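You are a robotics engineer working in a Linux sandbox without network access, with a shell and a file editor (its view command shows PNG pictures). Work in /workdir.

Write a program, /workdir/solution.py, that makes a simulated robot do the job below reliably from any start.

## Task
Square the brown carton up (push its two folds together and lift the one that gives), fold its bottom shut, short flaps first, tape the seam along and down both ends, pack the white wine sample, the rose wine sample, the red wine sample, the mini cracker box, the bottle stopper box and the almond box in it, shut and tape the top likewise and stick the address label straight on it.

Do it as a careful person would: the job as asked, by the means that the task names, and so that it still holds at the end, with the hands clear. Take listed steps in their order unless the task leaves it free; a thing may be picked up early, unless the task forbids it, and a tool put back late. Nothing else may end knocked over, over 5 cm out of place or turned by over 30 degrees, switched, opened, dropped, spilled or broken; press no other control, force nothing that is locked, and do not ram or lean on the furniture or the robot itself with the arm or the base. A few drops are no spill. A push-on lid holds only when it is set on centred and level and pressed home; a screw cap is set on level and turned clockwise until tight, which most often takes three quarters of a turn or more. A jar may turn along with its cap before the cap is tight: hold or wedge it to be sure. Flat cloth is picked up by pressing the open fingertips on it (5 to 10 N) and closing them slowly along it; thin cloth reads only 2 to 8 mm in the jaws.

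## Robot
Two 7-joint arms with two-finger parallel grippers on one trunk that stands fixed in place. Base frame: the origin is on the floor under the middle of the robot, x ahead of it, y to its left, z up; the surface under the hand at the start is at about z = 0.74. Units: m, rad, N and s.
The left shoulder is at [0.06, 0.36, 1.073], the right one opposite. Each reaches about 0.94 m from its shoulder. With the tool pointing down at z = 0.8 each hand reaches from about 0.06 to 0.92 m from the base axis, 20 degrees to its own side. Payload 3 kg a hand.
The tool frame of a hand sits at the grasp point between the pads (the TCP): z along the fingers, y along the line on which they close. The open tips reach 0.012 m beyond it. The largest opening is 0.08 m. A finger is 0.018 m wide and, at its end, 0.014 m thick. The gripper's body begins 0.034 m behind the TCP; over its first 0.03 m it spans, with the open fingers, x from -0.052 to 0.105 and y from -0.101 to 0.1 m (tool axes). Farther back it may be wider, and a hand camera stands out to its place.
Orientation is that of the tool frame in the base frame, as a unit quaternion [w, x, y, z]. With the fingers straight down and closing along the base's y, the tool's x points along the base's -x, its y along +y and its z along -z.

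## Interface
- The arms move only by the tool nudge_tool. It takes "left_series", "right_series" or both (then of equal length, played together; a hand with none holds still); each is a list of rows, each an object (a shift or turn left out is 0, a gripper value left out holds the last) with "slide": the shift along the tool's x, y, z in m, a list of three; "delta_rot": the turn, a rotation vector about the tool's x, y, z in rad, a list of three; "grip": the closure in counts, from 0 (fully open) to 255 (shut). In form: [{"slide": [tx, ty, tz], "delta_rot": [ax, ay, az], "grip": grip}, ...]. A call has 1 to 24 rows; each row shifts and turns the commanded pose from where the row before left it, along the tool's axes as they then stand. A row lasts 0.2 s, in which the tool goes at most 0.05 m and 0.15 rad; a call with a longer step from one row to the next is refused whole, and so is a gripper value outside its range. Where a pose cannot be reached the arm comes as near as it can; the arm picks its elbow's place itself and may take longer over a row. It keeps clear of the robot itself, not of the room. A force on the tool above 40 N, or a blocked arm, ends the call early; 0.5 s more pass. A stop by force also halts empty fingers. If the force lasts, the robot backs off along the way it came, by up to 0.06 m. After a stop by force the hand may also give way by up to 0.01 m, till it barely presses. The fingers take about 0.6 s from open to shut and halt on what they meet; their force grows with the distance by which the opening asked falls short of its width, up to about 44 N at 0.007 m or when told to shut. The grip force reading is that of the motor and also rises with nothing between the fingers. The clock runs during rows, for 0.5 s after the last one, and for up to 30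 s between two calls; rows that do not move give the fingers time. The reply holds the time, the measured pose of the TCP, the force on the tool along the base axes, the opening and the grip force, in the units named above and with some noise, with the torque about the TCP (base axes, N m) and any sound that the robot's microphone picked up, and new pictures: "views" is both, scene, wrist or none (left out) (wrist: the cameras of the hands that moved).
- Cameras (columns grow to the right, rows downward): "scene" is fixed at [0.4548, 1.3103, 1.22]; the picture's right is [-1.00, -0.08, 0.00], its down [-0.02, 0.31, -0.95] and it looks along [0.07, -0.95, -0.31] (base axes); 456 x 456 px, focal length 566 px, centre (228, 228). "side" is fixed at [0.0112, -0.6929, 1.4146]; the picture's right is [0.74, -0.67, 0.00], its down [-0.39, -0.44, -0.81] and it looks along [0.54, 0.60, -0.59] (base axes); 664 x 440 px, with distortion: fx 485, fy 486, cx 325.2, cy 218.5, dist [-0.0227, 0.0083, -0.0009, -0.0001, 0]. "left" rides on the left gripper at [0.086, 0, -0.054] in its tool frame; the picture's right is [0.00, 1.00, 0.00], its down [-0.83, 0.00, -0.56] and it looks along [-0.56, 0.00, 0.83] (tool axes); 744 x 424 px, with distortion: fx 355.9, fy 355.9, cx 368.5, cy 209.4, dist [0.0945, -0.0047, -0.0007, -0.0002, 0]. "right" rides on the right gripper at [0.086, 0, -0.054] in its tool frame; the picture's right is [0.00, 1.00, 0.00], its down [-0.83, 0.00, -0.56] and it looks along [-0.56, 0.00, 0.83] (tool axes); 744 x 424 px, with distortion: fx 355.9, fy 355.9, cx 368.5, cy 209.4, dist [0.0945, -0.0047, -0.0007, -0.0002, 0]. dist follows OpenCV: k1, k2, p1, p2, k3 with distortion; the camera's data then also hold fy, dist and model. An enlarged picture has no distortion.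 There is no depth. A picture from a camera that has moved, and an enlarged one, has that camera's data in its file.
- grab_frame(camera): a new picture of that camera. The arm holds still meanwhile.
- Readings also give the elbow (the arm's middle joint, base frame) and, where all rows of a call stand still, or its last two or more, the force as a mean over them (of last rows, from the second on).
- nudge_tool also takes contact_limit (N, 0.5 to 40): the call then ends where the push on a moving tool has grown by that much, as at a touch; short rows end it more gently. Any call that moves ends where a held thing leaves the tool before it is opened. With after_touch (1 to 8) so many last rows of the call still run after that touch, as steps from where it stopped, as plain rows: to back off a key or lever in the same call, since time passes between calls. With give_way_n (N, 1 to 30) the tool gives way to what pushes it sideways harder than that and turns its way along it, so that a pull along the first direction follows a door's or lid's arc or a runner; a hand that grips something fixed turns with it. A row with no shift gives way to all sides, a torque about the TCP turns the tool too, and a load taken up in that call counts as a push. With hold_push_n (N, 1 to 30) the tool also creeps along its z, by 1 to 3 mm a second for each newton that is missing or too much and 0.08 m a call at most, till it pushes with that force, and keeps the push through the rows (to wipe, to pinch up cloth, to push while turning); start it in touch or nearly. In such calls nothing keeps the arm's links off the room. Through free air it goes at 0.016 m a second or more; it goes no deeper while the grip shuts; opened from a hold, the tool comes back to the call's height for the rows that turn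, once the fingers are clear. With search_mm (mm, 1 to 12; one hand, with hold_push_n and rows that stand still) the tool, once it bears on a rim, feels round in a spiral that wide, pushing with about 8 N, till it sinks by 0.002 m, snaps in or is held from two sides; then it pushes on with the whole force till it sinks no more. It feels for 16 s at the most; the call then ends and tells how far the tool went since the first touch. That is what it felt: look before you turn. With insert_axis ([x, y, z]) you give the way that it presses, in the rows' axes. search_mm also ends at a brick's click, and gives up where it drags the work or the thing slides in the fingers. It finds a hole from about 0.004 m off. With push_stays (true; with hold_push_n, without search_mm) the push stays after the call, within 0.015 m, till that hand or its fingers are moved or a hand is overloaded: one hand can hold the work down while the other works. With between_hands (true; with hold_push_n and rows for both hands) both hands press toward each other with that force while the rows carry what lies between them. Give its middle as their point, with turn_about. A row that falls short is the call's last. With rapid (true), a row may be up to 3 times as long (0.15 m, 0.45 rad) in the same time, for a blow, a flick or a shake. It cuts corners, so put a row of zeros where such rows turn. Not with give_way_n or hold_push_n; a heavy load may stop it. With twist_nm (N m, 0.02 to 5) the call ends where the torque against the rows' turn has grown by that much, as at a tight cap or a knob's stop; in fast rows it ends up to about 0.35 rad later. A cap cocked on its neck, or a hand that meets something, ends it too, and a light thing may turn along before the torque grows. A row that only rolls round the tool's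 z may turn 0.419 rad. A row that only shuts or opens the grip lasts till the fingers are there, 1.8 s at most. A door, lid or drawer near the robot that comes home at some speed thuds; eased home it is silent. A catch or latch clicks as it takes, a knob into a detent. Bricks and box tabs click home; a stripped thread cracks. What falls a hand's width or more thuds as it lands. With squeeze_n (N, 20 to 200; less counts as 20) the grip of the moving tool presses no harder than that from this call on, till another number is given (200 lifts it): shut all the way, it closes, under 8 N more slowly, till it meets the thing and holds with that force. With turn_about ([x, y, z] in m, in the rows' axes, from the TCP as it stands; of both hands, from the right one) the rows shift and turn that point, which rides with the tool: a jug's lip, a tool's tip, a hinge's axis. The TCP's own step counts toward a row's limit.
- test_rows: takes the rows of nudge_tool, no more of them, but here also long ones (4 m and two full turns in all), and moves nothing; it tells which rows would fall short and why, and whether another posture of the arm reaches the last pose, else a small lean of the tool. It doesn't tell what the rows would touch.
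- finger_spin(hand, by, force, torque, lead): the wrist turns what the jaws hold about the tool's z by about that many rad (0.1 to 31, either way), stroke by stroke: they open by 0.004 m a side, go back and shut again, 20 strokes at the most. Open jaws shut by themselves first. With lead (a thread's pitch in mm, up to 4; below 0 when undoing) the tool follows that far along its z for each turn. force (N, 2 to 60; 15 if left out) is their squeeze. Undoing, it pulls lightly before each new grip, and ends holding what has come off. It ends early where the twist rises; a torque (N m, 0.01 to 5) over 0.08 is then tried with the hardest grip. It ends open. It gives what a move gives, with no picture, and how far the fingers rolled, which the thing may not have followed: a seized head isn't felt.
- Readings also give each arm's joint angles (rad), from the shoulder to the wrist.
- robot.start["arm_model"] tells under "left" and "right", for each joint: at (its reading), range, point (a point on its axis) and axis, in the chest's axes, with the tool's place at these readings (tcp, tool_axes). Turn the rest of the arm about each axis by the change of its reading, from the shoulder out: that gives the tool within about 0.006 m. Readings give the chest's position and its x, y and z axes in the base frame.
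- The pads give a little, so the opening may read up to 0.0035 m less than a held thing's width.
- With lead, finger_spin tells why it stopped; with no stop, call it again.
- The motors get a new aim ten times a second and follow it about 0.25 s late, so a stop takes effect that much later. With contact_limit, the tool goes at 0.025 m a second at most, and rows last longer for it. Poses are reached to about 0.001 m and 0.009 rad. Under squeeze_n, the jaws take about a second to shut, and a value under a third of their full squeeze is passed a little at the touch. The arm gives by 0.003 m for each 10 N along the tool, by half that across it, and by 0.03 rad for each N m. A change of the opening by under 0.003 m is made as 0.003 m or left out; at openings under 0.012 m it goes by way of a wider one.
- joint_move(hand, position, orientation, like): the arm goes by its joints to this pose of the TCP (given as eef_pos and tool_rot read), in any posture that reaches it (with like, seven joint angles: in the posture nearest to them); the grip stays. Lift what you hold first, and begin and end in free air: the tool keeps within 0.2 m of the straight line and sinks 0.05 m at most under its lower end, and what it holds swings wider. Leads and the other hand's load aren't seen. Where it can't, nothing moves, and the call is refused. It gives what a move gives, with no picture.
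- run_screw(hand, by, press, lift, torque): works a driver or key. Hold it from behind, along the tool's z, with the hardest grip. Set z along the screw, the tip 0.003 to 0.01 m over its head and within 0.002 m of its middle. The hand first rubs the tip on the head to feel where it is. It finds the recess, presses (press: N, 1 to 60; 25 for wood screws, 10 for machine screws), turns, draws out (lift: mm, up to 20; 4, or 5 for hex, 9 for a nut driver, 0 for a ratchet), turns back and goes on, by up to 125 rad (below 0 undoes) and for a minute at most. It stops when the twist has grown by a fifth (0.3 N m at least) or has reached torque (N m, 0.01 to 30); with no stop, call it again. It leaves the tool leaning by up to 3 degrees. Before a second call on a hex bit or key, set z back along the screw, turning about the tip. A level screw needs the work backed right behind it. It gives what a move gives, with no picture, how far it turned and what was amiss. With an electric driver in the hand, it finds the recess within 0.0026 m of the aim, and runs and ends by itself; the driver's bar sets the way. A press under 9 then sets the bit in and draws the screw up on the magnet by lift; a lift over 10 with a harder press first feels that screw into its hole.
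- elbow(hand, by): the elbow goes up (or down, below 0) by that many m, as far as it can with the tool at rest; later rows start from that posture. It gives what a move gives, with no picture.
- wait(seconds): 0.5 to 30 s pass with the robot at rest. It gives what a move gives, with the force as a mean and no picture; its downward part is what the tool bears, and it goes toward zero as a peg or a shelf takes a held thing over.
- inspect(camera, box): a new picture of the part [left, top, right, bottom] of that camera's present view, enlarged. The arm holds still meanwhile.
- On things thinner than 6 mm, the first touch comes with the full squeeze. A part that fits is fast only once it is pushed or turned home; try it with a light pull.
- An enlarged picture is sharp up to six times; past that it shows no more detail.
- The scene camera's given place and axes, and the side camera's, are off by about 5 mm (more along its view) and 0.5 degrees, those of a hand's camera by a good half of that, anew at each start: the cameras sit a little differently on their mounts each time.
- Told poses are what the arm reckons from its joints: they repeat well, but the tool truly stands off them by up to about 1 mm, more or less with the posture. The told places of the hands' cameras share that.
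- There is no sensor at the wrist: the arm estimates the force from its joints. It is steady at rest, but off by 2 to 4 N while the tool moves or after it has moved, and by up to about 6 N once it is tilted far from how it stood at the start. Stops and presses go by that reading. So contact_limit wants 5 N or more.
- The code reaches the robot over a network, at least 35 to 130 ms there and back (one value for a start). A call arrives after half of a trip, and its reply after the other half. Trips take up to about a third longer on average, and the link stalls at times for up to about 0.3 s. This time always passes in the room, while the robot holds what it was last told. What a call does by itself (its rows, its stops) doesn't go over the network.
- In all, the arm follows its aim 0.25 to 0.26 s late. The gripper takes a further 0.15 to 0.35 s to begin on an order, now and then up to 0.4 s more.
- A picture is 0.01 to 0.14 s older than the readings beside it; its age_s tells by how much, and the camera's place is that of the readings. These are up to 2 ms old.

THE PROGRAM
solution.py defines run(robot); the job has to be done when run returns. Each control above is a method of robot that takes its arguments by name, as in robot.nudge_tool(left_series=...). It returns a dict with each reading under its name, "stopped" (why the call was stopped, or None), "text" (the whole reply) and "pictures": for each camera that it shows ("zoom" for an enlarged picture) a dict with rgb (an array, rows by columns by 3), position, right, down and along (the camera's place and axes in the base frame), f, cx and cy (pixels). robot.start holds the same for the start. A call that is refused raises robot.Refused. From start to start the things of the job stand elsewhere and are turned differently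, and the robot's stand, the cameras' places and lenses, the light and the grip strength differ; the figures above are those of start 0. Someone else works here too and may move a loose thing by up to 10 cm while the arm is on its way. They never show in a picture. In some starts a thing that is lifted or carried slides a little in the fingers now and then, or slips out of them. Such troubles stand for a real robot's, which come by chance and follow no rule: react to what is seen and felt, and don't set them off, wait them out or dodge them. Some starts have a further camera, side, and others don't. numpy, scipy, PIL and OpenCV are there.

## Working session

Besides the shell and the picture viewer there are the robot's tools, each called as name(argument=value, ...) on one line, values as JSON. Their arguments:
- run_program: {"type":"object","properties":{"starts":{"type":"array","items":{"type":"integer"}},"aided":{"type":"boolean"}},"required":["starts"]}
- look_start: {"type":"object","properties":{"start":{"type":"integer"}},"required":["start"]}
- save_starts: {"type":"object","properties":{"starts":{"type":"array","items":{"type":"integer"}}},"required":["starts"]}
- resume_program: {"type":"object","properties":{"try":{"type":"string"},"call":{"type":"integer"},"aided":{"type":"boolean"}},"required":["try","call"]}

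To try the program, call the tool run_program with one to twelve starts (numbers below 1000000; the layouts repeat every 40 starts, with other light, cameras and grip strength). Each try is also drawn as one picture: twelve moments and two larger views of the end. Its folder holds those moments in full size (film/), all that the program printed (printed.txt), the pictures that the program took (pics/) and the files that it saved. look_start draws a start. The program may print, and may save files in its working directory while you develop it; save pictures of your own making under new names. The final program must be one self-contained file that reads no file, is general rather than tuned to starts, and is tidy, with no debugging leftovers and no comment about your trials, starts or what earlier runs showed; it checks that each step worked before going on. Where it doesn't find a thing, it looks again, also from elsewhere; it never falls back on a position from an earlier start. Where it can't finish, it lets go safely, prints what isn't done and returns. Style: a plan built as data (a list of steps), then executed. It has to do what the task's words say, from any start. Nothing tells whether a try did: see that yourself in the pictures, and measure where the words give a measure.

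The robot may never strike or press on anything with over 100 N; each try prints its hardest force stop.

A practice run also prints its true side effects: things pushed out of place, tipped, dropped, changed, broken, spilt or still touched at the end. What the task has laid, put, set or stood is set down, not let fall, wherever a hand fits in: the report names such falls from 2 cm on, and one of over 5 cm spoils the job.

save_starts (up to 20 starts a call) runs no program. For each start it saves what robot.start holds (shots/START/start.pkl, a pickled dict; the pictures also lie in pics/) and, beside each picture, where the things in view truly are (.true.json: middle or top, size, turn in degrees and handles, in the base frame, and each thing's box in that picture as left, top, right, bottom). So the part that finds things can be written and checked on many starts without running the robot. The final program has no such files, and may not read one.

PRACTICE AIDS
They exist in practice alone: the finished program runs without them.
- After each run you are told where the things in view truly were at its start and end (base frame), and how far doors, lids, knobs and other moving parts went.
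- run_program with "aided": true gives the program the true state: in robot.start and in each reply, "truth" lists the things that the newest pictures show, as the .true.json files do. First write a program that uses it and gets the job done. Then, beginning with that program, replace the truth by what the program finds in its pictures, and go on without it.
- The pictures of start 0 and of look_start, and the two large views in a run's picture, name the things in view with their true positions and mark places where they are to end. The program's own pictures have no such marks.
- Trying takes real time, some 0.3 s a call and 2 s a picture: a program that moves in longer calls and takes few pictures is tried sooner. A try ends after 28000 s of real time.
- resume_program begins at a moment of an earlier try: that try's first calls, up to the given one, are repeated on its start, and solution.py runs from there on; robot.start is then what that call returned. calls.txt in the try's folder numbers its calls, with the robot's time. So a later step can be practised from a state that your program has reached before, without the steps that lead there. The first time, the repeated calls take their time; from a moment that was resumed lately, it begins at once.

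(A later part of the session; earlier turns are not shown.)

```bash
cd /workdir && cat src/j_tape.py src/g_carry.py
```

```text
# ---------------------------------------------------------------- taping
# The right hand holds the gun upright from the side and draws it from the far end toward the robot.

WALL, START, DOWN, STEEP = CORNER + ROLLER_RADIUS, 0.038, 0.046, 78
NOSE = IN_HAND @ (ROLLER - GRIP)
LEAVING = (-WALL - 0.025, -DOWN, 38), (-WALL - 0.035, -0.035, 35, 0.15)
GUN_BALLS = np.array([(*IN_HAND @ (vec(x, y, 0.029) - GRIP), radius) for x, y, radius in
                      ((0.036, 0.009, 0.058), (0.125, -0.036, 0.036), (-0.14, -0.018, 0.02))])
HANGING_BALLS = np.array([(0, 0, 0.17, 0.07), (0, 0, 0.26, 0.05)])


def roller_pose(box, along, up, lean, aside=0.0):
    """The hand's pose with the roller's middle at a place of the box, the handle leaning toward the robot."""
    rotation = aimed(box.across, UP * cos(lean) - box.along * sin(lean))
    return box.at(along, -aside, up) - rotation @ NOSE, rotation


def ready_pose(box):
    """The gun upright beside the box, its roller low over the table."""
    return roller_pose(box, 0, TABLE + 0.08 - box.middle[2], 20, 0.16)


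def coming_way(box):
    """The gun's way, low over the table, from beside the box to behind its far end."""
    low = min(-0.035, TABLE + 0.1 - box.middle[2])
    return [ready_pose(box), *(roller_pose(box, WALL + 0.025, low, 0, aside) for aside in (0.15, 0.015))]


def taping_stage(box):
    stops = (WALL, -START, -5), (WALL, 0.002, -5), (0.03, 0.01, 8), (-CORNER, 0.01, 48), (-WALL, -DOWN, STEEP), *LEAVING
    way = coming_way(box) + [roller_pose(box, *stop) for stop in stops]
    return Stage([(RIGHT, 0.022, way + way[:1])], [carried(GUN_BALLS, *way[1:])])


def taping_slack(box):
    """How far the right arm is from its full stretch behind the box, and the gun's butt from the left arm before it."""
    return min(0.785 - stretch(RIGHT, wrist(roller_pose(box, WALL + 0.018, -START, -5))), stretch(LEFT, box.at(-0.42)) - 0.135)


def gun_fits(job, gun, gap):
    """Whether the gun has room to lie at a place. Its handle may overhang the table."""
    body = gun.outer(grid((-0.04, 0.15), (-0.06, 0.06), 0))
    return covered(body, job.eyes.places["table"], -gap).all() and room(place_balls(gun), job.eyes.others(GUN)) > gap


def turning_way(gun, hold, flat):
    """Three ways: they lift an upturned gun till it hangs, spin it and take it along, and lay it on its underside."""
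    def arc(foot, advance, angle):
        return foot + (1 - cos(angle)) * advance + (TABLE + 0.31 - foot[2]) * sin(angle) * UP

    p, rotation = hold.pose(gun)
    last = flat.outer(gun.shape.grip * (1, -1, 1)) + 0.003 * UP, aimed(-UP, -hold.end * flat.along)
    laying = [(arc(last[0], 0.2 * flat.along, a), turn(flat.across, -0.42 * a) @ last[1]) for a in range(90, -1, -10)]
    advance = np.clip((laying[0][0] - p) @ gun.along, 0.1, 0.2) * gun.along
    lifting = [(arc(p, advance, a), rotation) for a in range(0, 91, 15)]
    tops = np.linspace(lifting[-1][0], laying[0][0], 4)
    return lifting, [(top, pose[1]) for top, pose in zip(tops, hold.onward(gun, last))], laying


def turning_ways(job, gun):
    """Holds, places and ways for turning an upturned gun over, the nearest places first."""
    others = job.eyes.others(GUN)
    holds = [hold for hold in PLAIN_HOLDS if hold.suits(job.rig, gun, others)]
    flats = [Place(gun.at(*p[:2]), gun.yaw + p[2], FLAT_GUN) for p in grid(*[np.linspace(-0.2, 0.2, 11)] * 2, range(0, 360, 30))]
    flats.sort(key=lambda flat: math.dist(flat.at(0.065), gun.at(0.065)) + 0.001 * abs(wrap(flat.yaw)))
    for flat, hold in product(flats, holds):
        if all(0.38 < stretch(hold.hand, flat.at(along)) < 0.76 for along in (-0.135, 0.065)) and gun_fits(job, flat, 0.01):
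            lifting, hanging, laying = turning_way(gun, hold, flat)
            way = lifting + hanging + laying
            balls = np.vstack([hand_balls(0.05, *way), carried(HANGING_BALLS, *hanging[1:])])
            if abs(hold.twist(way[-1])) < 150 and room(balls, others) > 0.001 and job.rig.comfort(hold.hand, way) > 0.1:
                yield hold, flat, way


def turn_gun(job):
    """Turns an upturned gun over by the handle's end, which pivots between the pads. Tells whether there was room."""
    rig = job.rig
    for hold, flat, way in turning_ways(job, job.eyes.places[GUN]):
        log('    NOTE turn', hold.hand, flat.middle[:2], '%.0f' % flat.yaw)  # dev
        if take(job, GUN, [hold], way[-1]):
            rig.move(hold.hand, *way[1:], pace=0.012, swing=0.1, pressing=True)
            job.eyes.places[GUN], job.held = flat, None
            rig.grip({hold.hand: OPEN})
            rig.shift(hold.hand, -0.06 * way[-1][1][:, 2], pace=0.005)
            job.eyes.locate(GUN)
        return True
    return False


def gun_suits(job, gun, *more):
    """Whether the right hand can take the gun from a place to the box, among the things on the table and some more."""
    return GUN_HOLD.suits(job.rig, gun, [*job.eyes.others(GUN), *more], ready_pose(job.spot))


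def put_gun_away(job, coming):
    """Sees to it that the gun lies flat where it is easy to take, and out of the way of a coming stage."""
    busy = busy_room(coming(job))
    for _ in range(9):
        gun = job.eyes.places[GUN]
        if gun.shape is FLAT_GUN and room(busy, [gun]) > 0.002 and gun_suits(job, gun, job.spot):
            return
        if not (gun.shape is FLAT_GUN and move_thing(job, GUN, busy) or gun.shape is UPTURNED_GUN and turn_gun(job)
                or drag_thing(job, GUN)):
            break
    raise Trouble("the tape gun cannot be got at")


def press_flaps_shut(rig, box):
    shut = box.at(-0.02, 0, TIP - 0.004), aimed(-UP, -box.along)
    rig.grip({LEFT: OPEN})
    rig.swing(LEFT, moved(shut, 0.13 * UP + 0.12 * box.across), moved(shut, 0.1 * UP), shut)
    rig.move(LEFT, moved(shut, 0.1 * UP), moved(shut, 0.05 * UP))
    rig.move(LEFT, shut, pace=0.005, pressing=True)


def steady_box(rig, box):
    """Takes the left hand off the seam, and has it hold the box by its left flap."""
    rotation = leaning(box.across, 40, box.across)
    steady = box.at(-0.02, 0.055, 0.003) - TIP * rotation[:, 2], rotation
    rig.shift(LEFT, 0.04 * UP, pace=0.01)
    rig.shift(LEFT, 0.03 * UP + 0.05 * box.across - 0.03 * box.along)
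    rig.move(LEFT, moved(steady, 0.04 * UP + 0.02 * box.across - 0.03 * box.along), moved(steady, 0.015 * UP))
    rig.move(LEFT, steady, pace=0.002, pressing=True)


def gun_shift(job):
    """How far the gun has slid and tipped in the hand, beyond what may be an error of the picture."""
    seat = job.eyes.gun_seat()
    slid, tipped = seat - np.clip(seat, (-0.002, -1), (0.002, 1))
    job.held = GUN, replace(GUN_HOLD, offset=min(slid, 0))
    return slid, tipped


def roller_lag(rig, width):
    """How far the roller is held off from its aim: the arm gives, and the handle prises the fingers wider apart."""
    now, sent = (p + rotation @ NOSE for p, rotation in (rig.pose(RIGHT), rig.aim[RIGHT]))
    return math.dist(now, sent) + 8 * max(0, rig.width(RIGHT) - width - 0.0003)


def roll_tape(job, slid, tipped):
    """Rolls the tape up the far end, along the seam and down the near end, and cuts it there."""
    rig, box, width = job.rig, replace(job.box), job.rig.width(RIGHT)
    give = np.interp(rig.squeeze(RIGHT), [24, 36], [0.003, 0])  # a weak grip yields, so the hand presses farther

    def at(along, up, lean):
        p, rotation = roller_pose(box, along, up, lean)
        return p - slid * rotation[:, 0], rotation @ turn(ACROSS, -tipped)

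    def round_corner(stops, outward, pace):
        """Eases off while the roller is caught, and takes the box to reach that much farther."""
        rig.move(RIGHT, *(at(*stop) for stop in stops), pace=pace, pressing=True)
        for _ in range(5):
            log('    lag %.1f' % (1000 * roller_lag(rig, width)))  # dev
            if roller_lag(rig, width) < 0.009:
                return
            box.middle = box.middle + outward
            rig.move(RIGHT, at(*stops[-1]), pressing=True)

    rig.move(RIGHT, *(at(WALL + gap, -START, -5) for gap in (0.018, 0.01, 0.004, 0, -0.004, -0.007 - give)),
             pace=0.028, pressing=True)
    round_corner([(WALL - 0.005 - 2 * give, 0.004 - START, -5), (WALL - 0.005 - 3 * give, -0.01, -5),
                  *((CORNER + 0.007 * cos(a) - 3 * give, 0.002 + 0.01 * sin(a), min(7, a / 5)) for a in range(0, 91, 15)),
                  (0.108, 0.011, 4)], 0.0015 * UP, 0.004)
    rig.move(RIGHT, at(0.095, 0.0105, 0), pace=0.004, pressing=True)
    box.middle = job.box.middle
    slid += at(0.095, 0.0135, 0)[0][2] - rig.pose(RIGHT)[0][2]  # the roller rests on the flaps, so the hand's height tells
    log('    NOTE felt %.1f' % (1000 * slid))  # dev
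    steady_box(rig, box)
    rig.move(RIGHT, *(at(s, 0.01, np.interp(s, [-CORNER, 0.03, 0.095], [48, 8, 0])) for s in span(0.095, -CORNER, 0.01)),
             pace=0.02, pressing=True)
    round_corner([*((-CORNER - 0.012 * sin(a), 0.002 + 0.009 * cos(a), 48 + a / 3) for a in span(0, 90, 15)),
                  (-WALL + 0.003, -0.005, STEEP)], -0.003 * box.along, 0.008)
    press = 0.005 + give
    rig.move(RIGHT, at(-WALL + press - 0.001, -0.004, STEEP), at(-WALL + press, 2 * give - DOWN, STEEP), pace=0.004, pressing=True)
    log('    NOTE wall %.0f w%.1f' % (1000 * roller_lag(rig, width), give / 0.003))  # dev
    job.rolled = True
    for first, last in ((STEEP, 37), (37, 31)):
        rig.move(RIGHT, *(at(-WALL + np.interp(a, [43, STEEP], [0.003 + 3 * give, press]), give - DOWN, a)
                          for a in span(first, last, 2)), pace=0.008, pressing=True)
        if "snap" in rig.reading["text"]:
            break
    rig.move(RIGHT, at(-WALL - 0.008, -DOWN, 37), *(roller_pose(box, *stop) for stop in LEAVING),
             *low_way(job, [roller_pose(box, *LEAVING[1]), ready_pose(job.box)])[::2], pace=0.028)


def draw_tape(job):
    """Takes the gun to the box and uses it, unless it has slid in the hand. It ends upright beside the box."""
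    rig, eyes, box = job.rig, job.eyes, job.box
    if not take(job, GUN, [GUN_HOLD], ready_pose(box)):
        raise Trouble("the tape gun does not lie ready")
    press_flaps_shut(rig, box)
    carry(job, *GUN_HOLD.onward(eyes.places[GUN], ready_pose(box)))
    way = [rig.aim[RIGHT], *coming_way(box)[1:]]
    rig.call("elbow", hand=RIGHT, by=1.29 - rig.reading["right_elbow"][2])  # under a lower elbow the wrist flips
    rig.move(RIGHT, *way, pace=0.028)
    slid, tipped = gun_shift(job)
    if abs(slid) < 0.004 and abs(tipped) < 15:
        roll_tape(job, slid, tipped)
    else:
        print("The tape gun has slid in the hand, and is taken anew.")
        log('    SLID')  # dev
        rig.move(RIGHT, *(moved(pose, 0.02 * UP) for pose in way[::-1]), pace=0.028)
    gun_shift(job)


def is_taped(job):
    job.eyes.box(HANDS, CREASED, SHUT)
    return job.rolled and job.eyes.tape()


def tape_seam(job, coming):
    """Tapes the box's upper seam, and lays the gun clear of a coming stage."""
    if is_taped(job):
        return
    put_gun_away(job, lambda job: taping_stage(job.box))
    centre_box(job)
    draw_tape(job)
    put_at(job, gun_parking(job, busy_room(coming(job))) or job.eyes.places[GUN])
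    job.rig.shift(LEFT, 0.02 * UP + 0.01 * job.box.across, 0.12 * UP + 0.15 * job.box.across)
    job.rig.move(LEFT, watch_pose(LEFT, job.box))
    if not is_taped(job):
        raise Trouble("the tape has a gap")
    tape_pictures(job.box)  # dev


# ---------------------------------------------------------------- taking things and setting them down

@dataclass(frozen=True)
class Hold:
    """How a hand takes a thing across its width: at which end the camera is, how far off its grip, how tilted."""
    hand: str
    end: int
    offset: float
    pitch: float = 0
    roll: float = 0
    margin: float = 0.011

    def pose(self, place):
        rotation = turn(place.across, self.pitch) @ turn(place.along, self.roll) @ aimed(-UP, self.end * place.along)
        deeper = 0.01 * max(abs(sin(self.pitch)), abs(sin(self.roll)))
        return place.outer(place.shape.grip - (self.end * self.offset, 0, deeper)), rotation

    @property
    def level(self):
        """The hold as it is once the pads have rolled the thing square to themselves."""
        return replace(self, roll=0)

    def opening(self, place):
        return place.shape.width + 2 * self.margin

    def way(self, place):
        """Four poses that lead from free air down to the thing."""
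        pose = self.pose(place)
        return [*rising(self.hand, pose, FREE)[::-1], moved(pose, 0.05 * UP), pose]

    def twist(self, pose):
        """How far the wrist is wound from the middle of its range."""
        return wrap(bearing(pose[1][:, 0]) - bearing(pose[0] - SHOULDER[self.hand]) - 135 * SIDE[self.hand])

    def onward(self, place, goal):
        """The poses that take the thing on to a goal, if there is one, turning the way round that the wrist can."""
        def wound(pose):
            return bearing(pose[0] - SHOULDER[self.hand]) + self.twist(pose)

        if goal is None:
            return []
        first = moved(self.pose(place), 0.045 * UP)
        if goal[1][2, 2] > -0.3:
            ahead = turn(UP, np.clip(wrap(place.yaw), -25, 25) - place.yaw) @ first[1]
            return self.onward(place, (first[0], ahead)) + [goal]
        yaw = wound(goal) - wound(first)
        unwound = goal[0], turn(UP, -yaw) @ goal[1]
        return [(p, turn(UP, share * yaw) @ rotation) for share in np.linspace(0, 1, 4)
                for p, rotation in [between(first, unwound, share)]]

    def suits(self, rig, place, others, goal=None):
        pose, balls = self.pose(place), hand_balls(self.opening(place), *self.way(place))
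        return (abs(self.twist(pose)) < 150 and stretch(self.hand, wrist(pose)) > 0.335
                and (balls[:, 2] - balls[:, 3]).min() > TABLE + 0.003 and room(balls, [place]) > 0
                and room(balls, others) > (0.001 if place.shape in SHAPES[GUN] else 0.003)
                and rig.comfort(self.hand, self.way(place) + self.onward(place, goal)) > 0.1)


GUN_HOLD = Hold(RIGHT, -1, 0, margin=0.014)
PACKING_HOLDS = [Hold(LEFT, end, offset, margin=margin) for margin in (0.011, 0.007) for offset in (0.005, 0.018)
                 for end in (-1, 1)]
MOVING_HOLDS = sorted((Hold(hand, end, offset, pitch, roll, margin) for hand in HANDS for end in (-1, 1)
                       for offset in (0, 0.018, -0.018) for pitch in (0, 15, -15, 30, -30, 45, -45)
                       for roll in (0, 15, -15, 27, -27) for margin in (0.011, 0.007)),
                      key=lambda hold: abs(hold.pitch) + 2 * abs(hold.roll) + 600 * abs(hold.offset) - 5000 * hold.margin
                      + 200 * (hold.hand == RIGHT))
PLAIN_HOLDS = [Hold(hand, end, 0) for hand in (RIGHT, LEFT) for end in (1, -1)]
GUN_HOLDS = [GUN_HOLD, *sorted((hold for hold in MOVING_HOLDS if not hold.offset), key=lambda hold: hold.hand == LEFT)]


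def first_hold(job, name, holds, goal=None):
    place, others = job.eyes.places[name], job.eyes.others(name)
    return next((hold for hold in holds if hold.suits(job.rig, place, others, goal)), None)


def approach(job, hold, place, goal):
    """Brings an open hand over a thing, in a posture from which it can carry the thing to a goal."""
    rig, way = job.rig, hold.way(place)
    if np.linalg.norm(rig.aim[OTHER[hold.hand]][0] - way[0][0]) < 0.4:
        rig.rest(OTHER[hold.hand])
    rig.rise(hold.hand, FREE)
    rig.grip({hold.hand: hold.opening(place)})
    rig.swing(hold.hand, *way, *hold.onward(place, goal))
    rig.move(hold.hand, way[1])


def grip_lightly(rig, hand, width):
    """Closes the jaws in short strokes, each ending a little narrower, till they just bear on a frail thing."""
    rig.grip({hand: width + 0.006}, squeeze=200)
    for gap in (0.0015, 0, -0.0006, -0.0009):
        rig.grip({hand: width + gap + 0.004})
        rig.grip({hand: width + gap})
        if rig.squeeze(hand) > 1.4:
            return


def take(job, name, holds, goal):
    """Grips a thing with the first of some holds that suits, and tells which; None if it turns out that none does."""
    rig, eyes, shape = job.rig, job.eyes, job.eyes.places[name].shape
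    for _ in range(5):
        seen, hold = eyes.places[name], first_hold(job, name, holds, goal)
        if not hold or (name == GUN and seen.shape is not shape):
            return None
        hand = hold.hand
        log('   ', name, *vars(hold).values())  # dev
        approach(job, hold, seen, goal)
        view = eyes.view(hand)
        rig.move(hand, hold.way(seen)[2])
        place = eyes.locate(name, view, eyes.view(hand))
        place.yaw = seen.yaw + wrap(place.yaw - seen.yaw, place.shape.yaws.stop)
        if place.shape is not seen.shape or np.linalg.norm(place.middle - seen.middle) > 0.01 or abs(place.yaw - seen.yaw) > 10:
            continue
        if rig.aim[hand][0][2] > FREE:
            approach(job, hold, place, goal)
        *_, near, grasp = hold.way(place)
        rig.move(hand, near, moved(grasp, 0.03 * UP), pace=0.01)
        if rig.move(hand, grasp, pace=0.004, touch=8):
            continue
        if name == FRAIL:
            grip_lightly(rig, hand, place.shape.width)
        else:
            rig.grip({hand: 0}, squeeze=200 if shape is FLAT_GUN else 20)
        if name == FRAIL: log('    frail', rig.width(hand), rig.reading[hand + "_gripper_force"])  # dev
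        if rig.holds(hand) and abs(rig.width(hand) - place.shape.width) < 0.008:
            job.held = name, hold
            return hold
        rig.grip({hand: hold.opening(place)})
    raise Trouble(f"the {name} was not caught")


def low_way(job, poses):
    """A way for the hand that holds something, lifted just clear of all things, so that its load cannot fall far."""
    name, hold = job.held
    place, others = job.eyes.places[name], job.eyes.others(name)
    p, rotation = hold.pose(place)
    load = np.vstack([HAND_BALLS, finger_balls(place.shape.width), carried(place_balls(place), (-p @ rotation, rotation.T))])
    way, lifts = poses[:1] + in_steps(poses, 0.02, 0.12), []
    for pose in way:
        balls = carried(load, pose)
        least = max(0, TABLE + 0.045 - (balls[:, 2] - balls[:, 3]).min())
        lifts.append(next(lift for lift in least + np.arange(0, 1, 0.01) if room(balls + (0, 0, lift, 0), others) > 0.012))
    steps = np.abs(np.arange(len(way)) - np.arange(len(way))[:, None])
    return [moved(pose, lift * UP) for pose, lift in zip(way, (lifts - 0.05 * np.maximum(0, steps - 1)).max(1))]


def carry(job, *poses):
    """Takes what a hand holds through some poses, or over them where things are in the way."""
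    hand = job.held[1].hand
    job.rig.move(hand, *low_way(job, [job.rig.aim[hand], *poses]), gently=True, pace=0.028)


def put_at(job, place):
    """Carries what a hand holds to a place, lowers it till it is felt to stand, and looks how it has come to lie."""
    rig, name, hold = job.rig, job.held[0], job.held[1].level
    *above, _, pose = hold.way(place)
    carry(job, *hold.onward(place, rig.aim[hold.hand])[::-1])
    rig.move(hold.hand, moved(pose, 0.02 * UP), gently=True)
    rig.move(hold.hand, moved(pose, -0.003 * UP * (name != FRAIL)), pace=0.002, touch=6)
    rig.grip({hold.hand: hold.opening(place)})
    job.eyes.places[name], job.held = place, None
    rig.move(hold.hand, *above[::-1])
    job.eyes.locate(name, job.eyes.view(hold.hand))


def dragging_ways(job, name):
    """Ways for a hand's fingertips down onto a thing and on toward free room, the best first, each with its hand."""
    place, others = job.eyes.places[name], job.eyes.others(name)
    top, underside = place.outer(place.shape.top + TIP * UP), place.shape.underside
    haven = vec(0.55, job.gun_home.middle[1] if name == GUN else 0.45, TABLE)
    directions = [heading(place.yaw + angle) for angle in range(0, 360, 45)]
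    shifts = [0.1 * way for way in directions[2::4]] if underside else [r * way for r in (0.1, 0.05) for way in directions]
    hands = sorted(HANDS, key=lambda hand: SIDE[hand] * (job.box.middle - top)[1])

    def merit(shift):
        stops = [replace(place, middle=place.middle + share * shift) for share in (0.3, 0.6, 0.9)]
        gaps = [room(place_balls(stop), others) for stop in stops]
        handy = place.shape.width and not underside and any(hold.suits(job.rig, stops[-1], others) for hold in PLAIN_HOLDS)
        tried = sum(math.dist(top + shift, point) < 0.025 for point in job.dragged)
        return (gaps[-1] + 3 * np.minimum(gaps, 0).sum() - 0.6 * math.dist(top + shift, haven) + 0.08 * handy - 0.04 * tried
                + 0.4 * underside * shift @ place.across)

    for shift in sorted(shifts, key=merit, reverse=True)[:5]:
        for hand, lean, toward, camera in product(hands, (0, 20, 35, 45), directions, directions):
            first = top, leaning(toward, lean, camera)
            if (lean or toward is directions[0]) and 0.335 < stretch(hand, wrist(first)) < 0.82:
                poses = [*rising(hand, first, FREE)[::-1], moved(first, 0.09 * UP), first, moved(first, shift)]
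                if (covered(poses[-1][0], job.eyes.places["table"], -0.05) and room(carried(HAND_BALLS, first), [place]) > 0
                        and room(hand_balls(0, *in_steps(poses, 0.04, 1)), others) > -0.008 and job.rig.comfort(hand, poses) > 0.1):
                    yield hand, poses


def drag_thing(job, name):
    """Draws a thing that no hand can take toward free room. Tells whether there was a way to try that."""
    rig = job.rig
    for hand, poses in dragging_ways(job, name):
        _, over, near, first, last = poses
        log('    drag', name, hand, first[0], last[0], first[1][:, 2])  # dev
        job.dragged += first[0], last[0]
        rig.rest(OTHER[hand])
        rig.rise(hand, FREE)
        rig.grip({hand: 0})
        rig.swing(hand, *poses)
        rig.move(hand, over, near, pace=0.02)
        if rig.move(hand, (at_height(first[0], TABLE + 0.022), first[1]), pace=0.002, touch=6):
            rig.shift(hand, last[0] - first[0], pace=0.005, hold_push_n=-7 * first[1][2, 2])
        rig.shift(hand, -0.03 * first[1][:, 2])
        job.eyes.locate(name)
        return True
    return False
```

```bash
cd /workdir && cat src/k_pack.py; sed -n '/== pack1/,/== pack4/p' runs/090_start18/log.txt | grep -v '^\.[0-9]' | cut -c1-170
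```

```text
# ---------------------------------------------------------------- shifting the box and turning it over

def wall_pose(hand, middle, across, roll, press):
    """An open hand with its fingertips on a long wall, at one side of a point in the box, rolled with the box."""
    outward = SIDE[hand] * across
    rotation = turn(across, roll) @ leaning(outward, 80, UP)
    return middle + outward * (WIDTH / 2 + 0.004 - press) - TIP * rotation[:, 2], rotation


def wall_poses(stops, press):
    return {hand: [wall_pose(hand, *stop, press) for stop in stops] for hand in HANDS}


def quarter_turns(box, spot):
    """Two quarter turns, each a list of (grip point, across, roll): onto the box's end, and on onto its bottom."""
    def stops(first, last, across, roll):
        return [(first, box.across, roll), (at_height(first, 0.99), box.across, roll),
                (at_height((first + last) / 2, 0.99), unit(box.across + across), roll + 45),
                (at_height(last, 0.99), across, roll + 90), (last, across, roll + 90)]

    level = TABLE + LENGTH / 2 + 0.062
    return (stops(box.at(-0.06, 0, -0.04), at_height(box.at(0.055), level), box.across, -30),
            stops(at_height(box.at(0.009), level), at_height(spot.at(0.06), UPRIGHT - 0.015), spot.across, -90))


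def turning_stage(box):
    first, second = quarter_turns(box, box)
    swept = carried(block_balls((-0.17, -0.09, -0.17), (0.17, 0.09, -0.15)), (box.middle, box.axes))
    return Stage([(hand, OPEN, way + wall_poses(second[-1:], -0.03)[hand])
                  for hand, way in wall_poses(first + second, 0).items()], [swept])


def come_to_walls(rig, stops):
    rig.grip({LEFT: OPEN, RIGHT: OPEN})
    for hand, way in wall_poses(stops, -0.03).items():
        rig.swing(hand, moved(way[0], (FREE - way[0][0][2]) * UP + 0.05 * SIDE[hand] * stops[0][1]), *way)


def leave_walls(rig, box):
    rig.follow({hand: [moved(rig.aim[hand], 0.04 * SIDE[hand] * box.across + 0.25 * UP)] for hand in HANDS})


def centre_box(job):
    """Slides the box back to its spot between both hands, if it has strayed."""
    rig, box, spot = job.rig, job.box, job.spot
    if math.dist(box.middle[:2], spot.middle[:2]) < 0.025 and abs(box.yaw - spot.yaw) < 7 and taping_slack(box) > 0:
        return
    folds = job.eyes.box(HANDS, *FOLD_STATES)
    stops = [(at_height(place.at(0.06), box.middle[2] - 0.012), place.across, 0) for place in (job.box, spot)]
    come_to_walls(rig, stops)
    rig.follow(wall_poses(stops[:1], -0.03))
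    rig.follow(wall_poses(stops, 0.003), pace=0.004, swing=0.03, pressing=True)
    rig.follow(wall_poses(stops[1:], -0.03), pace=0.006)
    leave_walls(rig, spot)
    job.eyes.places["carton"] = box_at(spot.middle, spot.yaw, box.middle[2])
    job.eyes.box(HANDS, folds)


def turn_over(job):
    rig = job.rig
    if job.box.middle[2] == BOTTOM_UP:
        first, second = quarter_turns(job.box, job.spot)
        come_to_walls(rig, second if job.on_end else first + second)
        for stops in (first, second)[job.on_end:]:
            middle, across, roll = stops[-1]
            rig.follow(wall_poses(stops[:1], -0.03))
            rig.follow(wall_poses(stops[:1], 0.004), pace=0.004, pressing=True)
            rig.follow(wall_poses(stops[1:-1] + [(middle + 0.012 * UP, across, roll)], 0.004),
                       pace=0.02, swing=0.1, gently=True, pressing=True)
            rig.follow(wall_poses([(middle - 0.002 * UP, across, roll)], 0.004), pace=0.002, pressing=True)
            job.on_end = not job.on_end
            rig.follow(wall_poses(stops[-1:], -0.03), pace=0.006)
        job.eyes.places["carton"] = box_at(job.spot.middle, job.spot.yaw, UPRIGHT)
        job.creased, job.rolled = set(), False
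        leave_walls(rig, job.spot)
    job.eyes.box(HANDS, STANDING)


# ---------------------------------------------------------------- packing

def inside_pose(box, along, z):
    """The left hand in the open box, which it fills from side to side; it leans to get nearer to an end."""
    lean = np.interp(along, [-0.0255, -0.013, 0.008, 0.0245], [-10, 0, 0, 10])
    return at_height(box.at(along, -0.0255), z), leaning(-box.along, lean, box.across)


def packing_goal(box):
    return inside_pose(box, 0, 0.82)


def shove(rig, box, item):
    """Clears a gap beside an item with the backs of the fingers, unless something lies in their way."""
    beside, (near, far) = -0.016 * np.sign(item.along), item.gap
    rig.grip({LEFT: 0})
    rig.move(LEFT, inside_pose(box, beside, 0.805), pace=0.02)
    if not rig.move(LEFT, inside_pose(box, beside, 0.787), inside_pose(box, (near + far) / 2, 0.779), pace=0.003, touch=8):
        rig.grip({LEFT: far - near - 0.028})
        rig.grip({LEFT: far - near - 0.036})


def put_in(job, item):
    rig, eyes = job.rig, job.eyes
    eyes.box([RIGHT], STANDING)
    box, width = job.box, rig.width(LEFT)
    carry(job, *job.held[1].onward(eyes.places[item.name], packing_goal(box)))
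    rig.move(LEFT, inside_pose(box, 0, 0.88), gently=True, pace=0.02)
    if not rig.move(LEFT, inside_pose(box, item.along, item.height + 0.015), pace=0.004, touch=8):
        rig.move(LEFT, inside_pose(box, item.along, item.height), pace=0.002, touch=6)
    low = rig.aim[LEFT][0][2] < item.height + 0.012
    rig.grip({LEFT: width + 0.012})
    job.held = None
    rig.shift(LEFT, 0.025 * UP, pace=0.01)
    if item.gap and low:
        shove(rig, box, item)
    rig.move(LEFT, inside_pose(box, 0, 0.88), inside_pose(box, 0, 1.04), pace=0.03)


def is_packed(job, item):
    over = inside_pose(job.box, 0, 1.04)
    if sum(apart(job.rig.aim[LEFT], over)) > 0.05:
        job.rig.swing(LEFT, over)
    return job.eyes.in_box(job.eyes.view(LEFT), item.name)


def pack(job, item):
    centre_box(job)
    try:
        for _ in range(3):
            job.eyes.come_to_watch(job.box, RIGHT)
            fallen_in = covered(job.eyes.places[item.name].middle, job.box, -0.015)
            if fallen_in or take(job, item.name, PACKING_HOLDS, packing_goal(job.box)):
                break
            clear_items(job, busy_room(box_work(job)), [item.name])
        else:
            raise Trouble(f"the {item.name} cannot be got at")
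    except Unseen as unseen:
        print(f"{unseen} on the table; looking into the box")
    if job.held:
        put_in(job, item)
    if not is_packed(job, item):
        raise Trouble(f"the {item.name} is not in the box")
    del job.eyes.places[item.name]
    packed(item)  # dev
== pack1 534 12:11
    rose wine sample left -1 0.018 0 0 0.011
 537.3 r [ 0.42 -0.46  1.14] jm [-0.26 -0.59 -0.01  2.46 -0.01  1.27 -0.26] 
 542.9 l [0.733 0.054 1.06 ] jm [ 0.35  0.66  0.12  1.13 -0.08  1.35 -2.88] 
.   find rose wine sample 0.69 0.92 273 [  0.7963   0.031  168.6565]
.   unmoved 0.87 156 0.001
    CMP rose wine sample [0.796 0.031] 169 err [-1  1] 0.7 
 554.9 r [ 0.572 -0.128  1.12 ] jm [ 0.24 -0.04  0.12  2.02  0.28  1.08 -1.34] 
    carton [ 0.5837  0.1451  0.3346  0.0412  0.     -2.0568  0.1614  2.2872] 135 0.89 [0. 0.]
    CMP box [0.584 0.145] 0 err [1 2] 0.3 l0 r-0 f-1 b0 w90 z0.843
    inbox rose wine sample 0.69
    IN whi 71,-20,25 y0 t0 | ros -71,-3,25 y-16 t0
== pack2 588 12:13
    red wine sample left 1 0.005 0 0 0.011
 591.9 r [ 0.421 -0.46   1.14 ] jm [-0.26 -0.58 -0.01  2.45 -0.    1.27 -0.27] 
 597.4 l [0.766 0.184 1.06 ] jm [ 0.26  0.6  -0.03  1.23  0.01  1.31 -2.91] 
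.   find red wine sample 0.34 0.78 279 [ 0.8155  0.1751 -0.1379]
.   find red wine sample 0.34 0.36 313 [ 0.8436  0.1774 87.7205]
.   unmoved 0.92 158 0.002
    CMP red wine sample [0.816 0.175] -0 err [-1  0] -0.1 
 610.7 r [ 0.586 -0.125  1.12 ] jm [ 0.07  0.    0.28  1.97  0.28  1.1  -1.34] 
    carton [ 0.5666  0.148  -0.8175  0.0363  1.3894 -0.2938  0.591   5.449 ] 169 0.98 [0. 0.]
    CMP box [0.567 0.148] -1 err [0 3] -0.2 l0 r-0 f-1 b0 w90 z0.843
    inbox red wine sample 0.76
    IN whi 97,-20,25 y0 t0 | ros -76,-1,25 y-35 t0 | red 61,-19,25 y0 t0
== pack3 643 12:14
    mini cracker box left -1 0.005 0 0 0.011
 649.4 l [0.549 0.394 1.06 ] jm [-0.05 -0.16 -0.02  2.28 -0.    1.02  0.3 ] 
.   find mini cracker box 0.81 0.86 295 [ 0.5438  0.3908 21.1103]
.   unmoved 0.83 168 0.001
    CMP mini cracker box [0.544 0.391] 21 err [-1 -2] 0.1 
    frail 0.0416 2.2
    carton [ 0.5667  0.149  -0.9918 -0.0534  0.3656 -2.0393  0.3036  4.4671] 171 0.93 [0. 0.]
    CMP box [0.567 0.149] -1 err [0 2] 0.2 l0 r-0 f-2 b0 w90 z0.843
 688.5 l [0.582 0.123 0.798] e [16  0 19] 0.08 F [0 2 3] w0.000 [ 0.27  0.52  0.14  2.17 -0.25  0.38 -0.97] row 5 (left hand): the force on the tool changed by as much
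    inbox mini cracker box 0.82
    IN whi 97,-20,25 y0 t0 | ros -78,1,25 y-32 t0 | red 61,-18,25 y0 t0 | min 2,-4,24 y5 t90
== pack4 691 12:15
```

```bash
cd /workdir && cat src/f_eyes.py
```

```text
# ---------------------------------------------------------------- finding things

# Two rounds of places (x, y, z, yaw, tilt) from which the left hand looks; the right hand mirrors them.
VANTAGES = ([(0.56, 0.2, 1.15, 25, 8), (0.66, 0.42, 1.14, -35, 12), (0.5, 0.58, 1.13, 45, 12), (0.6, 0.33, 1.17, 85, 12)],
            [(0.5, 0.25, 1.22, 0, 15), (0.62, 0.5, 1.1, -60, 5), (0.52, 0.52, 1.2, 20, 20), (0.58, 0.25, 1.12, 60, 20)])


def guess_at(place):
    def faces(values):
        return Place(vec(*values[:2], TABLE), values[2]).outer(place.shape.faces)

    return Guess(place.shape.paint, faces, vec(*place.middle[:2], place.yaw), vec(0.03, 0.03, 10))


def unmoved(view, last, place):
    """Whether a thing was found about where and as it last lay, and the newest view alone bears that out."""
    guess = guess_at(place)
    fit([view], [guess], (0.004,))
    log('.   unmoved %.2f' % guess.match, guess.seen, '%.3f' % math.dist(last.middle, place.middle))  # dev
    return place.shape is last.shape and math.dist(last.middle, place.middle) < 0.015 and guess.match > 0.4


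def tube_faces(values):
    """The lying carton, from the middle and bearing of its upper wall and the angle at which its short walls stand."""
    x, y, yaw, angle = values
    back, top = -0.17 * cos(angle), 0.17 * sin(angle) + 0.004
    ring = np.array([(-0.122, 0, top), (0.122, 0, top), (back + 0.122, 0, 0), (back - 0.122, 0, 0)])
    rims = [corners + 0.136 * side * ACROSS for corners, side in ((ring, 1), (ring, -1), (np.roll(ring, 1, 0), -1), (np.roll(ring, 1, 0), 1))]
    return Place(vec(x, y, TABLE), yaw).outer(np.stack(rims, 1))


def box_faces(hinges, values):
    """The standing box, from its middle, bearing and skew and the folds of its far, left, near and right flaps."""
    x, y, yaw, skew, *folds = values
    along, across = heading(yaw) * (LENGTH / 2 + 0.002), heading(yaw + 90 + skew) * (WIDTH / 2 + 0.002)
    foot = vec(x, y, TABLE) + [along - across, along + across, across - along, -along - across]
    faces = [foot]
    for a, b, fold, lower in zip(foot, np.roll(foot, -1, 0), folds, (0.004, 0, 0.004, 0)):
        hinge = (hinges - TABLE - lower) * UP
        tip = hinge + FLAP * (UP * cos(fold) + heading(bearing(b - a) + 90) * sin(fold))
        faces += [[a, b, b + hinge, a + hinge], [a + hinge, b + hinge, b + tip, a + tip]]
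    return np.array(faces)


def far_hand(box):
    """The hand that has the shorter way to the box's far end."""
    return LEFT if box.at(0.2)[1] > -0.01 else RIGHT


def watch_pose(hand, box):
    """A hand beside and above the box, its camera looking at it."""
    outward = SIDE[hand] * box.across
    return at_height(box.middle + 0.27 * outward, 1.12), leaning(outward, 15, outward)


def slit_darkness(views, blank):
    """How much darker than the card the two slits are that a flat carton shows beside its middle."""
    lines = blank.outer(np.array([[(x, y, 0.012) for y in (-0.12, -0.1, -0.08, -0.06, 0.06, 0.08, 0.1, 0.12)]
                                  for x in np.arange(-0.045, -0.025, 0.001)]))
    seen = [view.colours(lines) for view in views]
    return sum(np.ptp(colours[..., 0], axis=0) @ (clear.min(0) == 1) for colours, clear in seen)


class Eyes:
    """The hands' cameras, and the places where they last saw each thing."""

    def __init__(self, rig):
        self.rig = rig
        self.cameras = {hand: Camera() for hand in HANDS}
        self.vantages = list(VANTAGES)
        self.places = {}

    def view(self, hand):
        rig, other = self.rig, OTHER[hand]
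        reply = rig.robot.grab_frame(camera=hand)
        view = View(self.cameras[hand], reply["pictures"][hand])
        arm = rig.arms[other].balls(rig.joints(other)[None])[0, :7]
        keep(self, hand, reply)  # dev
        view.hide(np.vstack([carried(finger_balls(rig.width(hand)), rig.pose(hand)),
                             hand_balls(rig.width(other), rig.pose(other)), np.insert(arm, 3, 0.07, 1)]))
        return view

    def survey(self):
        """Views of the whole table from both hands, from other places than the last time."""
        rig, views = self.rig, []
        self.vantages.reverse()
        rig.rest(*HANDS)
        rig.grip({LEFT: OPEN, RIGHT: OPEN})
        for x, y, z, yaw, tilt in self.vantages[0]:
            ways = {hand: heading(SIDE[hand] * yaw) for hand in HANDS}
            rig.follow({hand: [(vec(x, SIDE[hand] * y, z), leaning(way, tilt, -way))] for hand, way in ways.items()})
            views += map(self.view, HANDS)
        rig.follow({hand: [REST[hand]] for hand in HANDS})
        return views

    def views_round(self, point):
        """Views of a point of the table from four sides."""
        rig, hand, views = self.rig, min(HANDS, key=lambda hand: stretch(hand, point)), []

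        def pose(side):
            way = heading(bearing(point - SHOULDER[hand]) - side * SIDE[hand])
            out = at_height(point - 0.1 * way - SHOULDER[hand], 0)
            p = SHOULDER[hand] + unit(out) * np.clip(np.linalg.norm(out), 0.38, 0.66)
            return at_height(p, 1.13), leaning(way, 12, -way)

        poses = list(map(pose, (-85, 0, 90, 175)))
        rig.rest(OTHER[hand])
        rig.rise(hand, FREE)
        rig.grip({hand: OPEN})
        rig.swing(hand, *poses)
        for stop in poses:
            rig.move(hand, stop)
            views.append(self.view(hand))
        return views

    def others(self, *names):
        """The places of the things on the table, but for the named ones."""
        return [place for name, place in self.places.items() if name not in ("table", *names)]

    def find(self, views, name, shapes, near=None, despite=()):
        """The place of a thing that has one of the shapes, or None; near is a point within 0.15 m of it.

        It is not looked for where other things were last seen, except those that it is looked for despite.
        """
        others, place, best = self.others(name, *despite), None, 0.0
        for view in views:
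            view.screens = [other for other in others if other.middle[2] > TABLE]
        for shape in shapes:
            if best > 1.35 or (shape is TUMBLED_GUN and (place or "carton" in despite)):
                break
            cell = max(0.004, shape.size.max() / 80)
            chart = Chart(views, shape.paint, TABLE + shape.faces[..., 2].mean() * (name != "leaflet"), cell)
            if "table" in self.places:
                chart.painted *= covered(chart.points, self.places["table"], 0.005)
            if near is not None:
                chart.painted *= np.linalg.norm((chart.points - near)[..., :2], axis=2) < 0.15 + shape.size.max() / 2
            for other in others:
                if other.middle[2] == TABLE:
                    chart.painted *= ~covered(chart.points, other, 0.015 if other.shape.size[2] > 0.05 else 0.004)
            score, middle, yaw = chart.search(shape.faces, shape.yaws)
            guess = guess_at(Place(middle, yaw, shape))
            fit(views, [guess], (3 * cell, 1.5 * cell, cell))
            log('.   find', name, '%.2f %.2f' % (score, guess.match), guess.seen, guess.values)  # dev
            if score > 0.15 and guess.match > shape.match and score + guess.match > max(best, 0.5):
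                best, place = score + guess.match + 0.03, Place(vec(*guess.values[:2], TABLE), guess.values[2], shape)
        if name == "carton" and place:
            return max(place, Place(place.middle, place.yaw - 180, place.shape), key=lambda p: slit_darkness(views, p))
        return place

    def learn(self, views):
        """Finds all things, and from them the table's tones and the cameras' true places. Tells what is missing."""
        middle = block_balls((0.45, -0.55, TABLE), (0.9, 0.55, TABLE), 0.015)[None, :, :3]
        for camera in self.cameras.values():
            seen = np.vstack([colours[clear == 1] for colours, clear in
                              (view.colours(middle) for view in views if view.camera is camera)])
            camera.table += np.median(seen[np.abs(seen - np.median(seen, 0))[:, 1:].max(1) < 0.08], 0)
        self.places = {}
        for name, shapes in SHAPES.items():
            if place := self.find(views, name, shapes[:1]):
                self.places[name] = place
        guesses = list(map(guess_at, self.places.values()))
        fit(views, guesses, (0.008, 0.004, 0.003), self.cameras.values())
        for place, guess in zip(self.places.values(), guesses):
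            place.middle, place.yaw = vec(*guess.values[:2], TABLE), wrap(guess.values[2])
        return [name for name in SHAPES if name not in self.places]

    def locate(self, name, *views):
        """Finds a thing anew: in some views, or else from all round its last place, or else anywhere on the table."""
        shapes, last, despite = SHAPES[name], self.places.get(name), ["leaflet"] * (name == GUN)
        place = views and self.find(views, name, shapes, last.middle)
        if last and not (place and (name not in MOVABLE or unmoved(views[-1], last, place))):
            views = self.views_round(last.middle)
            place = self.find(views, name, shapes, despite=despite)
        for more in ([], ["carton", *MOVABLE]):
            if not place:
                views = [*views, *self.survey()]
                place = self.find(views, name, shapes, despite=despite + more)
        if not place:
            raise Unseen(f"the {name} is not to be seen")
        self.places[name] = place
        compare(name, place)  # dev
        return place

    def come_to_watch(self, box, *hands):
        for hand in hands:
            if sum(apart(self.rig.aim[hand], watch_pose(hand, box))) > 0.15:
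                self.rig.swing(hand, watch_pose(hand, box))

    def watch(self, box, *hands):
        self.come_to_watch(box, *hands)
        return list(map(self.view, hands))

    def carton(self, views, faces, starts, spread):
        """The best fit of the opened carton from some sets of values, looking farther afield while it is poor."""
        shifts = sorted(grid(*[np.linspace(-0.1, 0.1, 7)] * 2), key=np.linalg.norm)
        best = Guess(CARD, faces, None, None)
        for shift in shifts:
            for values in starts:
                guess = Guess(CARD, faces, np.append(values[:2] + shift, values[2:]), spread)
                fit(views, [guess], (0.02, 0.012, 0.006, 0.004))
                best = max(best, guess, key=lambda one: one.match * (one.seen > 30))
            if best.match > 0.75:
                break
        log('    carton', best.values, best.seen, '%.2f' % best.match, shift)  # dev
        if best.match < 0.5:
            raise Trouble("the carton is not as it should be")
        return best.values

    def tube(self, blank):
        """The lying carton's upper wall, and the angle of its short walls."""
        starts = [vec(*blank.at(foot + 0.17 * cos(angle))[:2], blank.yaw, angle)
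                  for foot, angle in ((0.005, 80), (-0.01, 55), (-0.05, 25), (-0.085, 4))]
        x, y, yaw, angle = self.carton(self.watch(Place(blank.middle, 0), *HANDS), tube_faces, starts, vec(0.05, 0.05, 15, 20))
        compare('tube', Place(vec(x, y, angle), yaw))  # dev
        return Place(vec(x, y, TABLE + 0.002 + 0.17 * sin(angle)), yaw), angle

    def box(self, hands, *folds):
        """Finds the standing box anew, from guesses at its flaps' folds (far, left, near, right). Tells the folds."""
        box = self.places["carton"]
        hinges = box.middle[2]
        values = self.carton(self.watch(box, *hands), lambda values: box_faces(hinges, values),
                             [vec(*box.middle[:2], box.yaw, 0, *fold) for fold in folds],
                             vec(0.05, 0.05, 15, 0.2 if hinges == UPRIGHT else 3, 5, 5, 5, 5))
        self.places["carton"] = box_at(values, values[2], hinges)
        compare('box', self.places["carton"])  # dev
        return values[4:]

    def upright_flaps(self):
        """The hands at whose sides a long flap stands up."""
        box = self.places["carton"]
        views = self.watch(box, *HANDS)
        guess = Guess(CARD, lambda folds: box_faces(box.middle[2], [*box.middle[:2], box.yaw, 0, *folds]),
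                      vec(75, 0, 75, 0), np.full(4, 3))
        fit(views, [guess])
        shown = [np.concatenate([view.shows(guess.faces(guess.values), index, DIM_CARD) for view in views]) for index in (4, 8)]
        log('    NOTE flaps', *('%.1f' % points.mean() for points in shown))  # dev
        return {hand for hand, points in zip(HANDS, shown) if points.mean() > 0.45}

    def in_box(self, view, name):
        """Whether a view from above shows an item's paint inside the open box."""
        shape = SHAPES[name][0]
        points = self.places["carton"].outer(grid(np.arange(-0.11, 0.11, 0.004), np.arange(-0.075, 0.075, 0.004), -0.06))
        colours, clear = view.colours(points[None])
        share = (likeness(colours, shape.paint) * clear).sum() * 0.004 ** 2 / shape.size[:2].prod()
        log('    inbox', name, '%.2f' % share)  # dev
        return share > 0.15

    def gun_seat(self):
        """How far the gun has slid in the right hand (along the tool's x), and how it is tipped between the pads."""
        (p, rotation), view = self.rig.pose(RIGHT), self.view(RIGHT)

        def held(points, values=np.zeros(5)):
            turned = (points - GRIP) @ IN_HAND @ (turn(UP, values[4]) @ turn(ACROSS, values[3])).T
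            return (turned + values[:3]) @ rotation.T + p

        def beginning(paint, mark, shifts, tipped):
            """How far from a mark on the gun, toward its roller, a paint begins."""
            points = mark + grid(shifts, np.linspace(-0.004, 0.004, 5), 0)
            colours, _ = view.colours(held(points, vec(0, 0, 0, tipped, 0)).reshape(5, -1, 3))
            return shifts[np.argmin(np.cumsum(likeness(colours, paint).mean(0) - 0.5))]

        view.clear[:] = 1
        butt = beginning(RED, vec(-0.152, -0.018, 0.017), np.arange(0.04, 0.12, 0.001), 0)
        if butt > 0.045:
            log('    handle %.1f [0 0 0 0 far]' % (-1000 * butt), true_seat(p, rotation))  # dev
            return -butt, 0
        guess = Guess(RED, partial(held, block_faces(*HANDLE)), np.zeros(5), vec(0.02, 0.003, 0.001, 10, 2))
        fit([view], [guess], (0.005, 0.002, 0.001))
        slid = -beginning(AMBER, PLATE_EDGE, np.arange(-0.008, 0.018, 0.00025), guess.values[3])
        log('    handle %.1f' % (slid * 1000), np.round(guess.values * [1000, 1000, 1000, 1, 1], 1), '%.2f' % guess.match, true_seat(p, rotation))  # dev
        return slid, guess.values[3]

    def tape(self):
        """Whether tape lies all along the seam and down both ends."""
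        box, far = self.places["carton"], far_hand(self.places["carton"])
        across = (-0.055, -0.047, 0.047, 0.055, -0.01, -0.007, 0.007, 0.01)

        def contrast(view, along, up):
            """How much the hue on both sides of the seam differs from that of the card farther out."""
            hues = view.colours(box.outer(grid(along, across, up)).reshape(len(across), -1, 3))[0][..., 1:]
            return np.linalg.norm([hues[4:6].mean(0), hues[6:].mean(0)] - np.median(hues[:4], 0), axis=2).min(0)

        tops, ends = [], []
        for hand, end in ((far, 1), (OTHER[far], -1)):
            outward = unit(end * box.along + 0.4 * SIDE[hand] * box.across)
            self.rig.swing(hand, (box.at(0.14 * end, 0.09 * SIDE[hand], 0.1), leaning(outward, 10, outward)))
            view = self.view(hand)
            self.rig.swing(hand, watch_pose(hand, box))
            tops.append(contrast(view, np.linspace(-0.11, 0.11, 23), 0.003))
            ends.append(contrast(view, end * CORNER, np.linspace(-0.012, -0.024, 4)))
            log('    tape', end, np.round(tops[-1][::2] * 100).astype(int), np.round(100 * contrast(view, end * CORNER, 0.003 - np.arange(0.01, 0.08, 0.005))).astype(int))  # dev
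        return np.concatenate([np.max(tops, 0), *ends]).min() > 0.07

    def stuck_label(self):
        """The label's place on top of the box, or None."""
        box, label = self.places["carton"], SHAPES["label"][0]
        shape = replace(label, faces=label.faces * (1, 1, 0) + (UPRIGHT + 0.003 - TABLE) * UP)
        place = self.find(self.watch(box, *HANDS), "label", [shape], box.middle, ["carton"])
        return place if place and covered(place.middle, box, 0) else None
```

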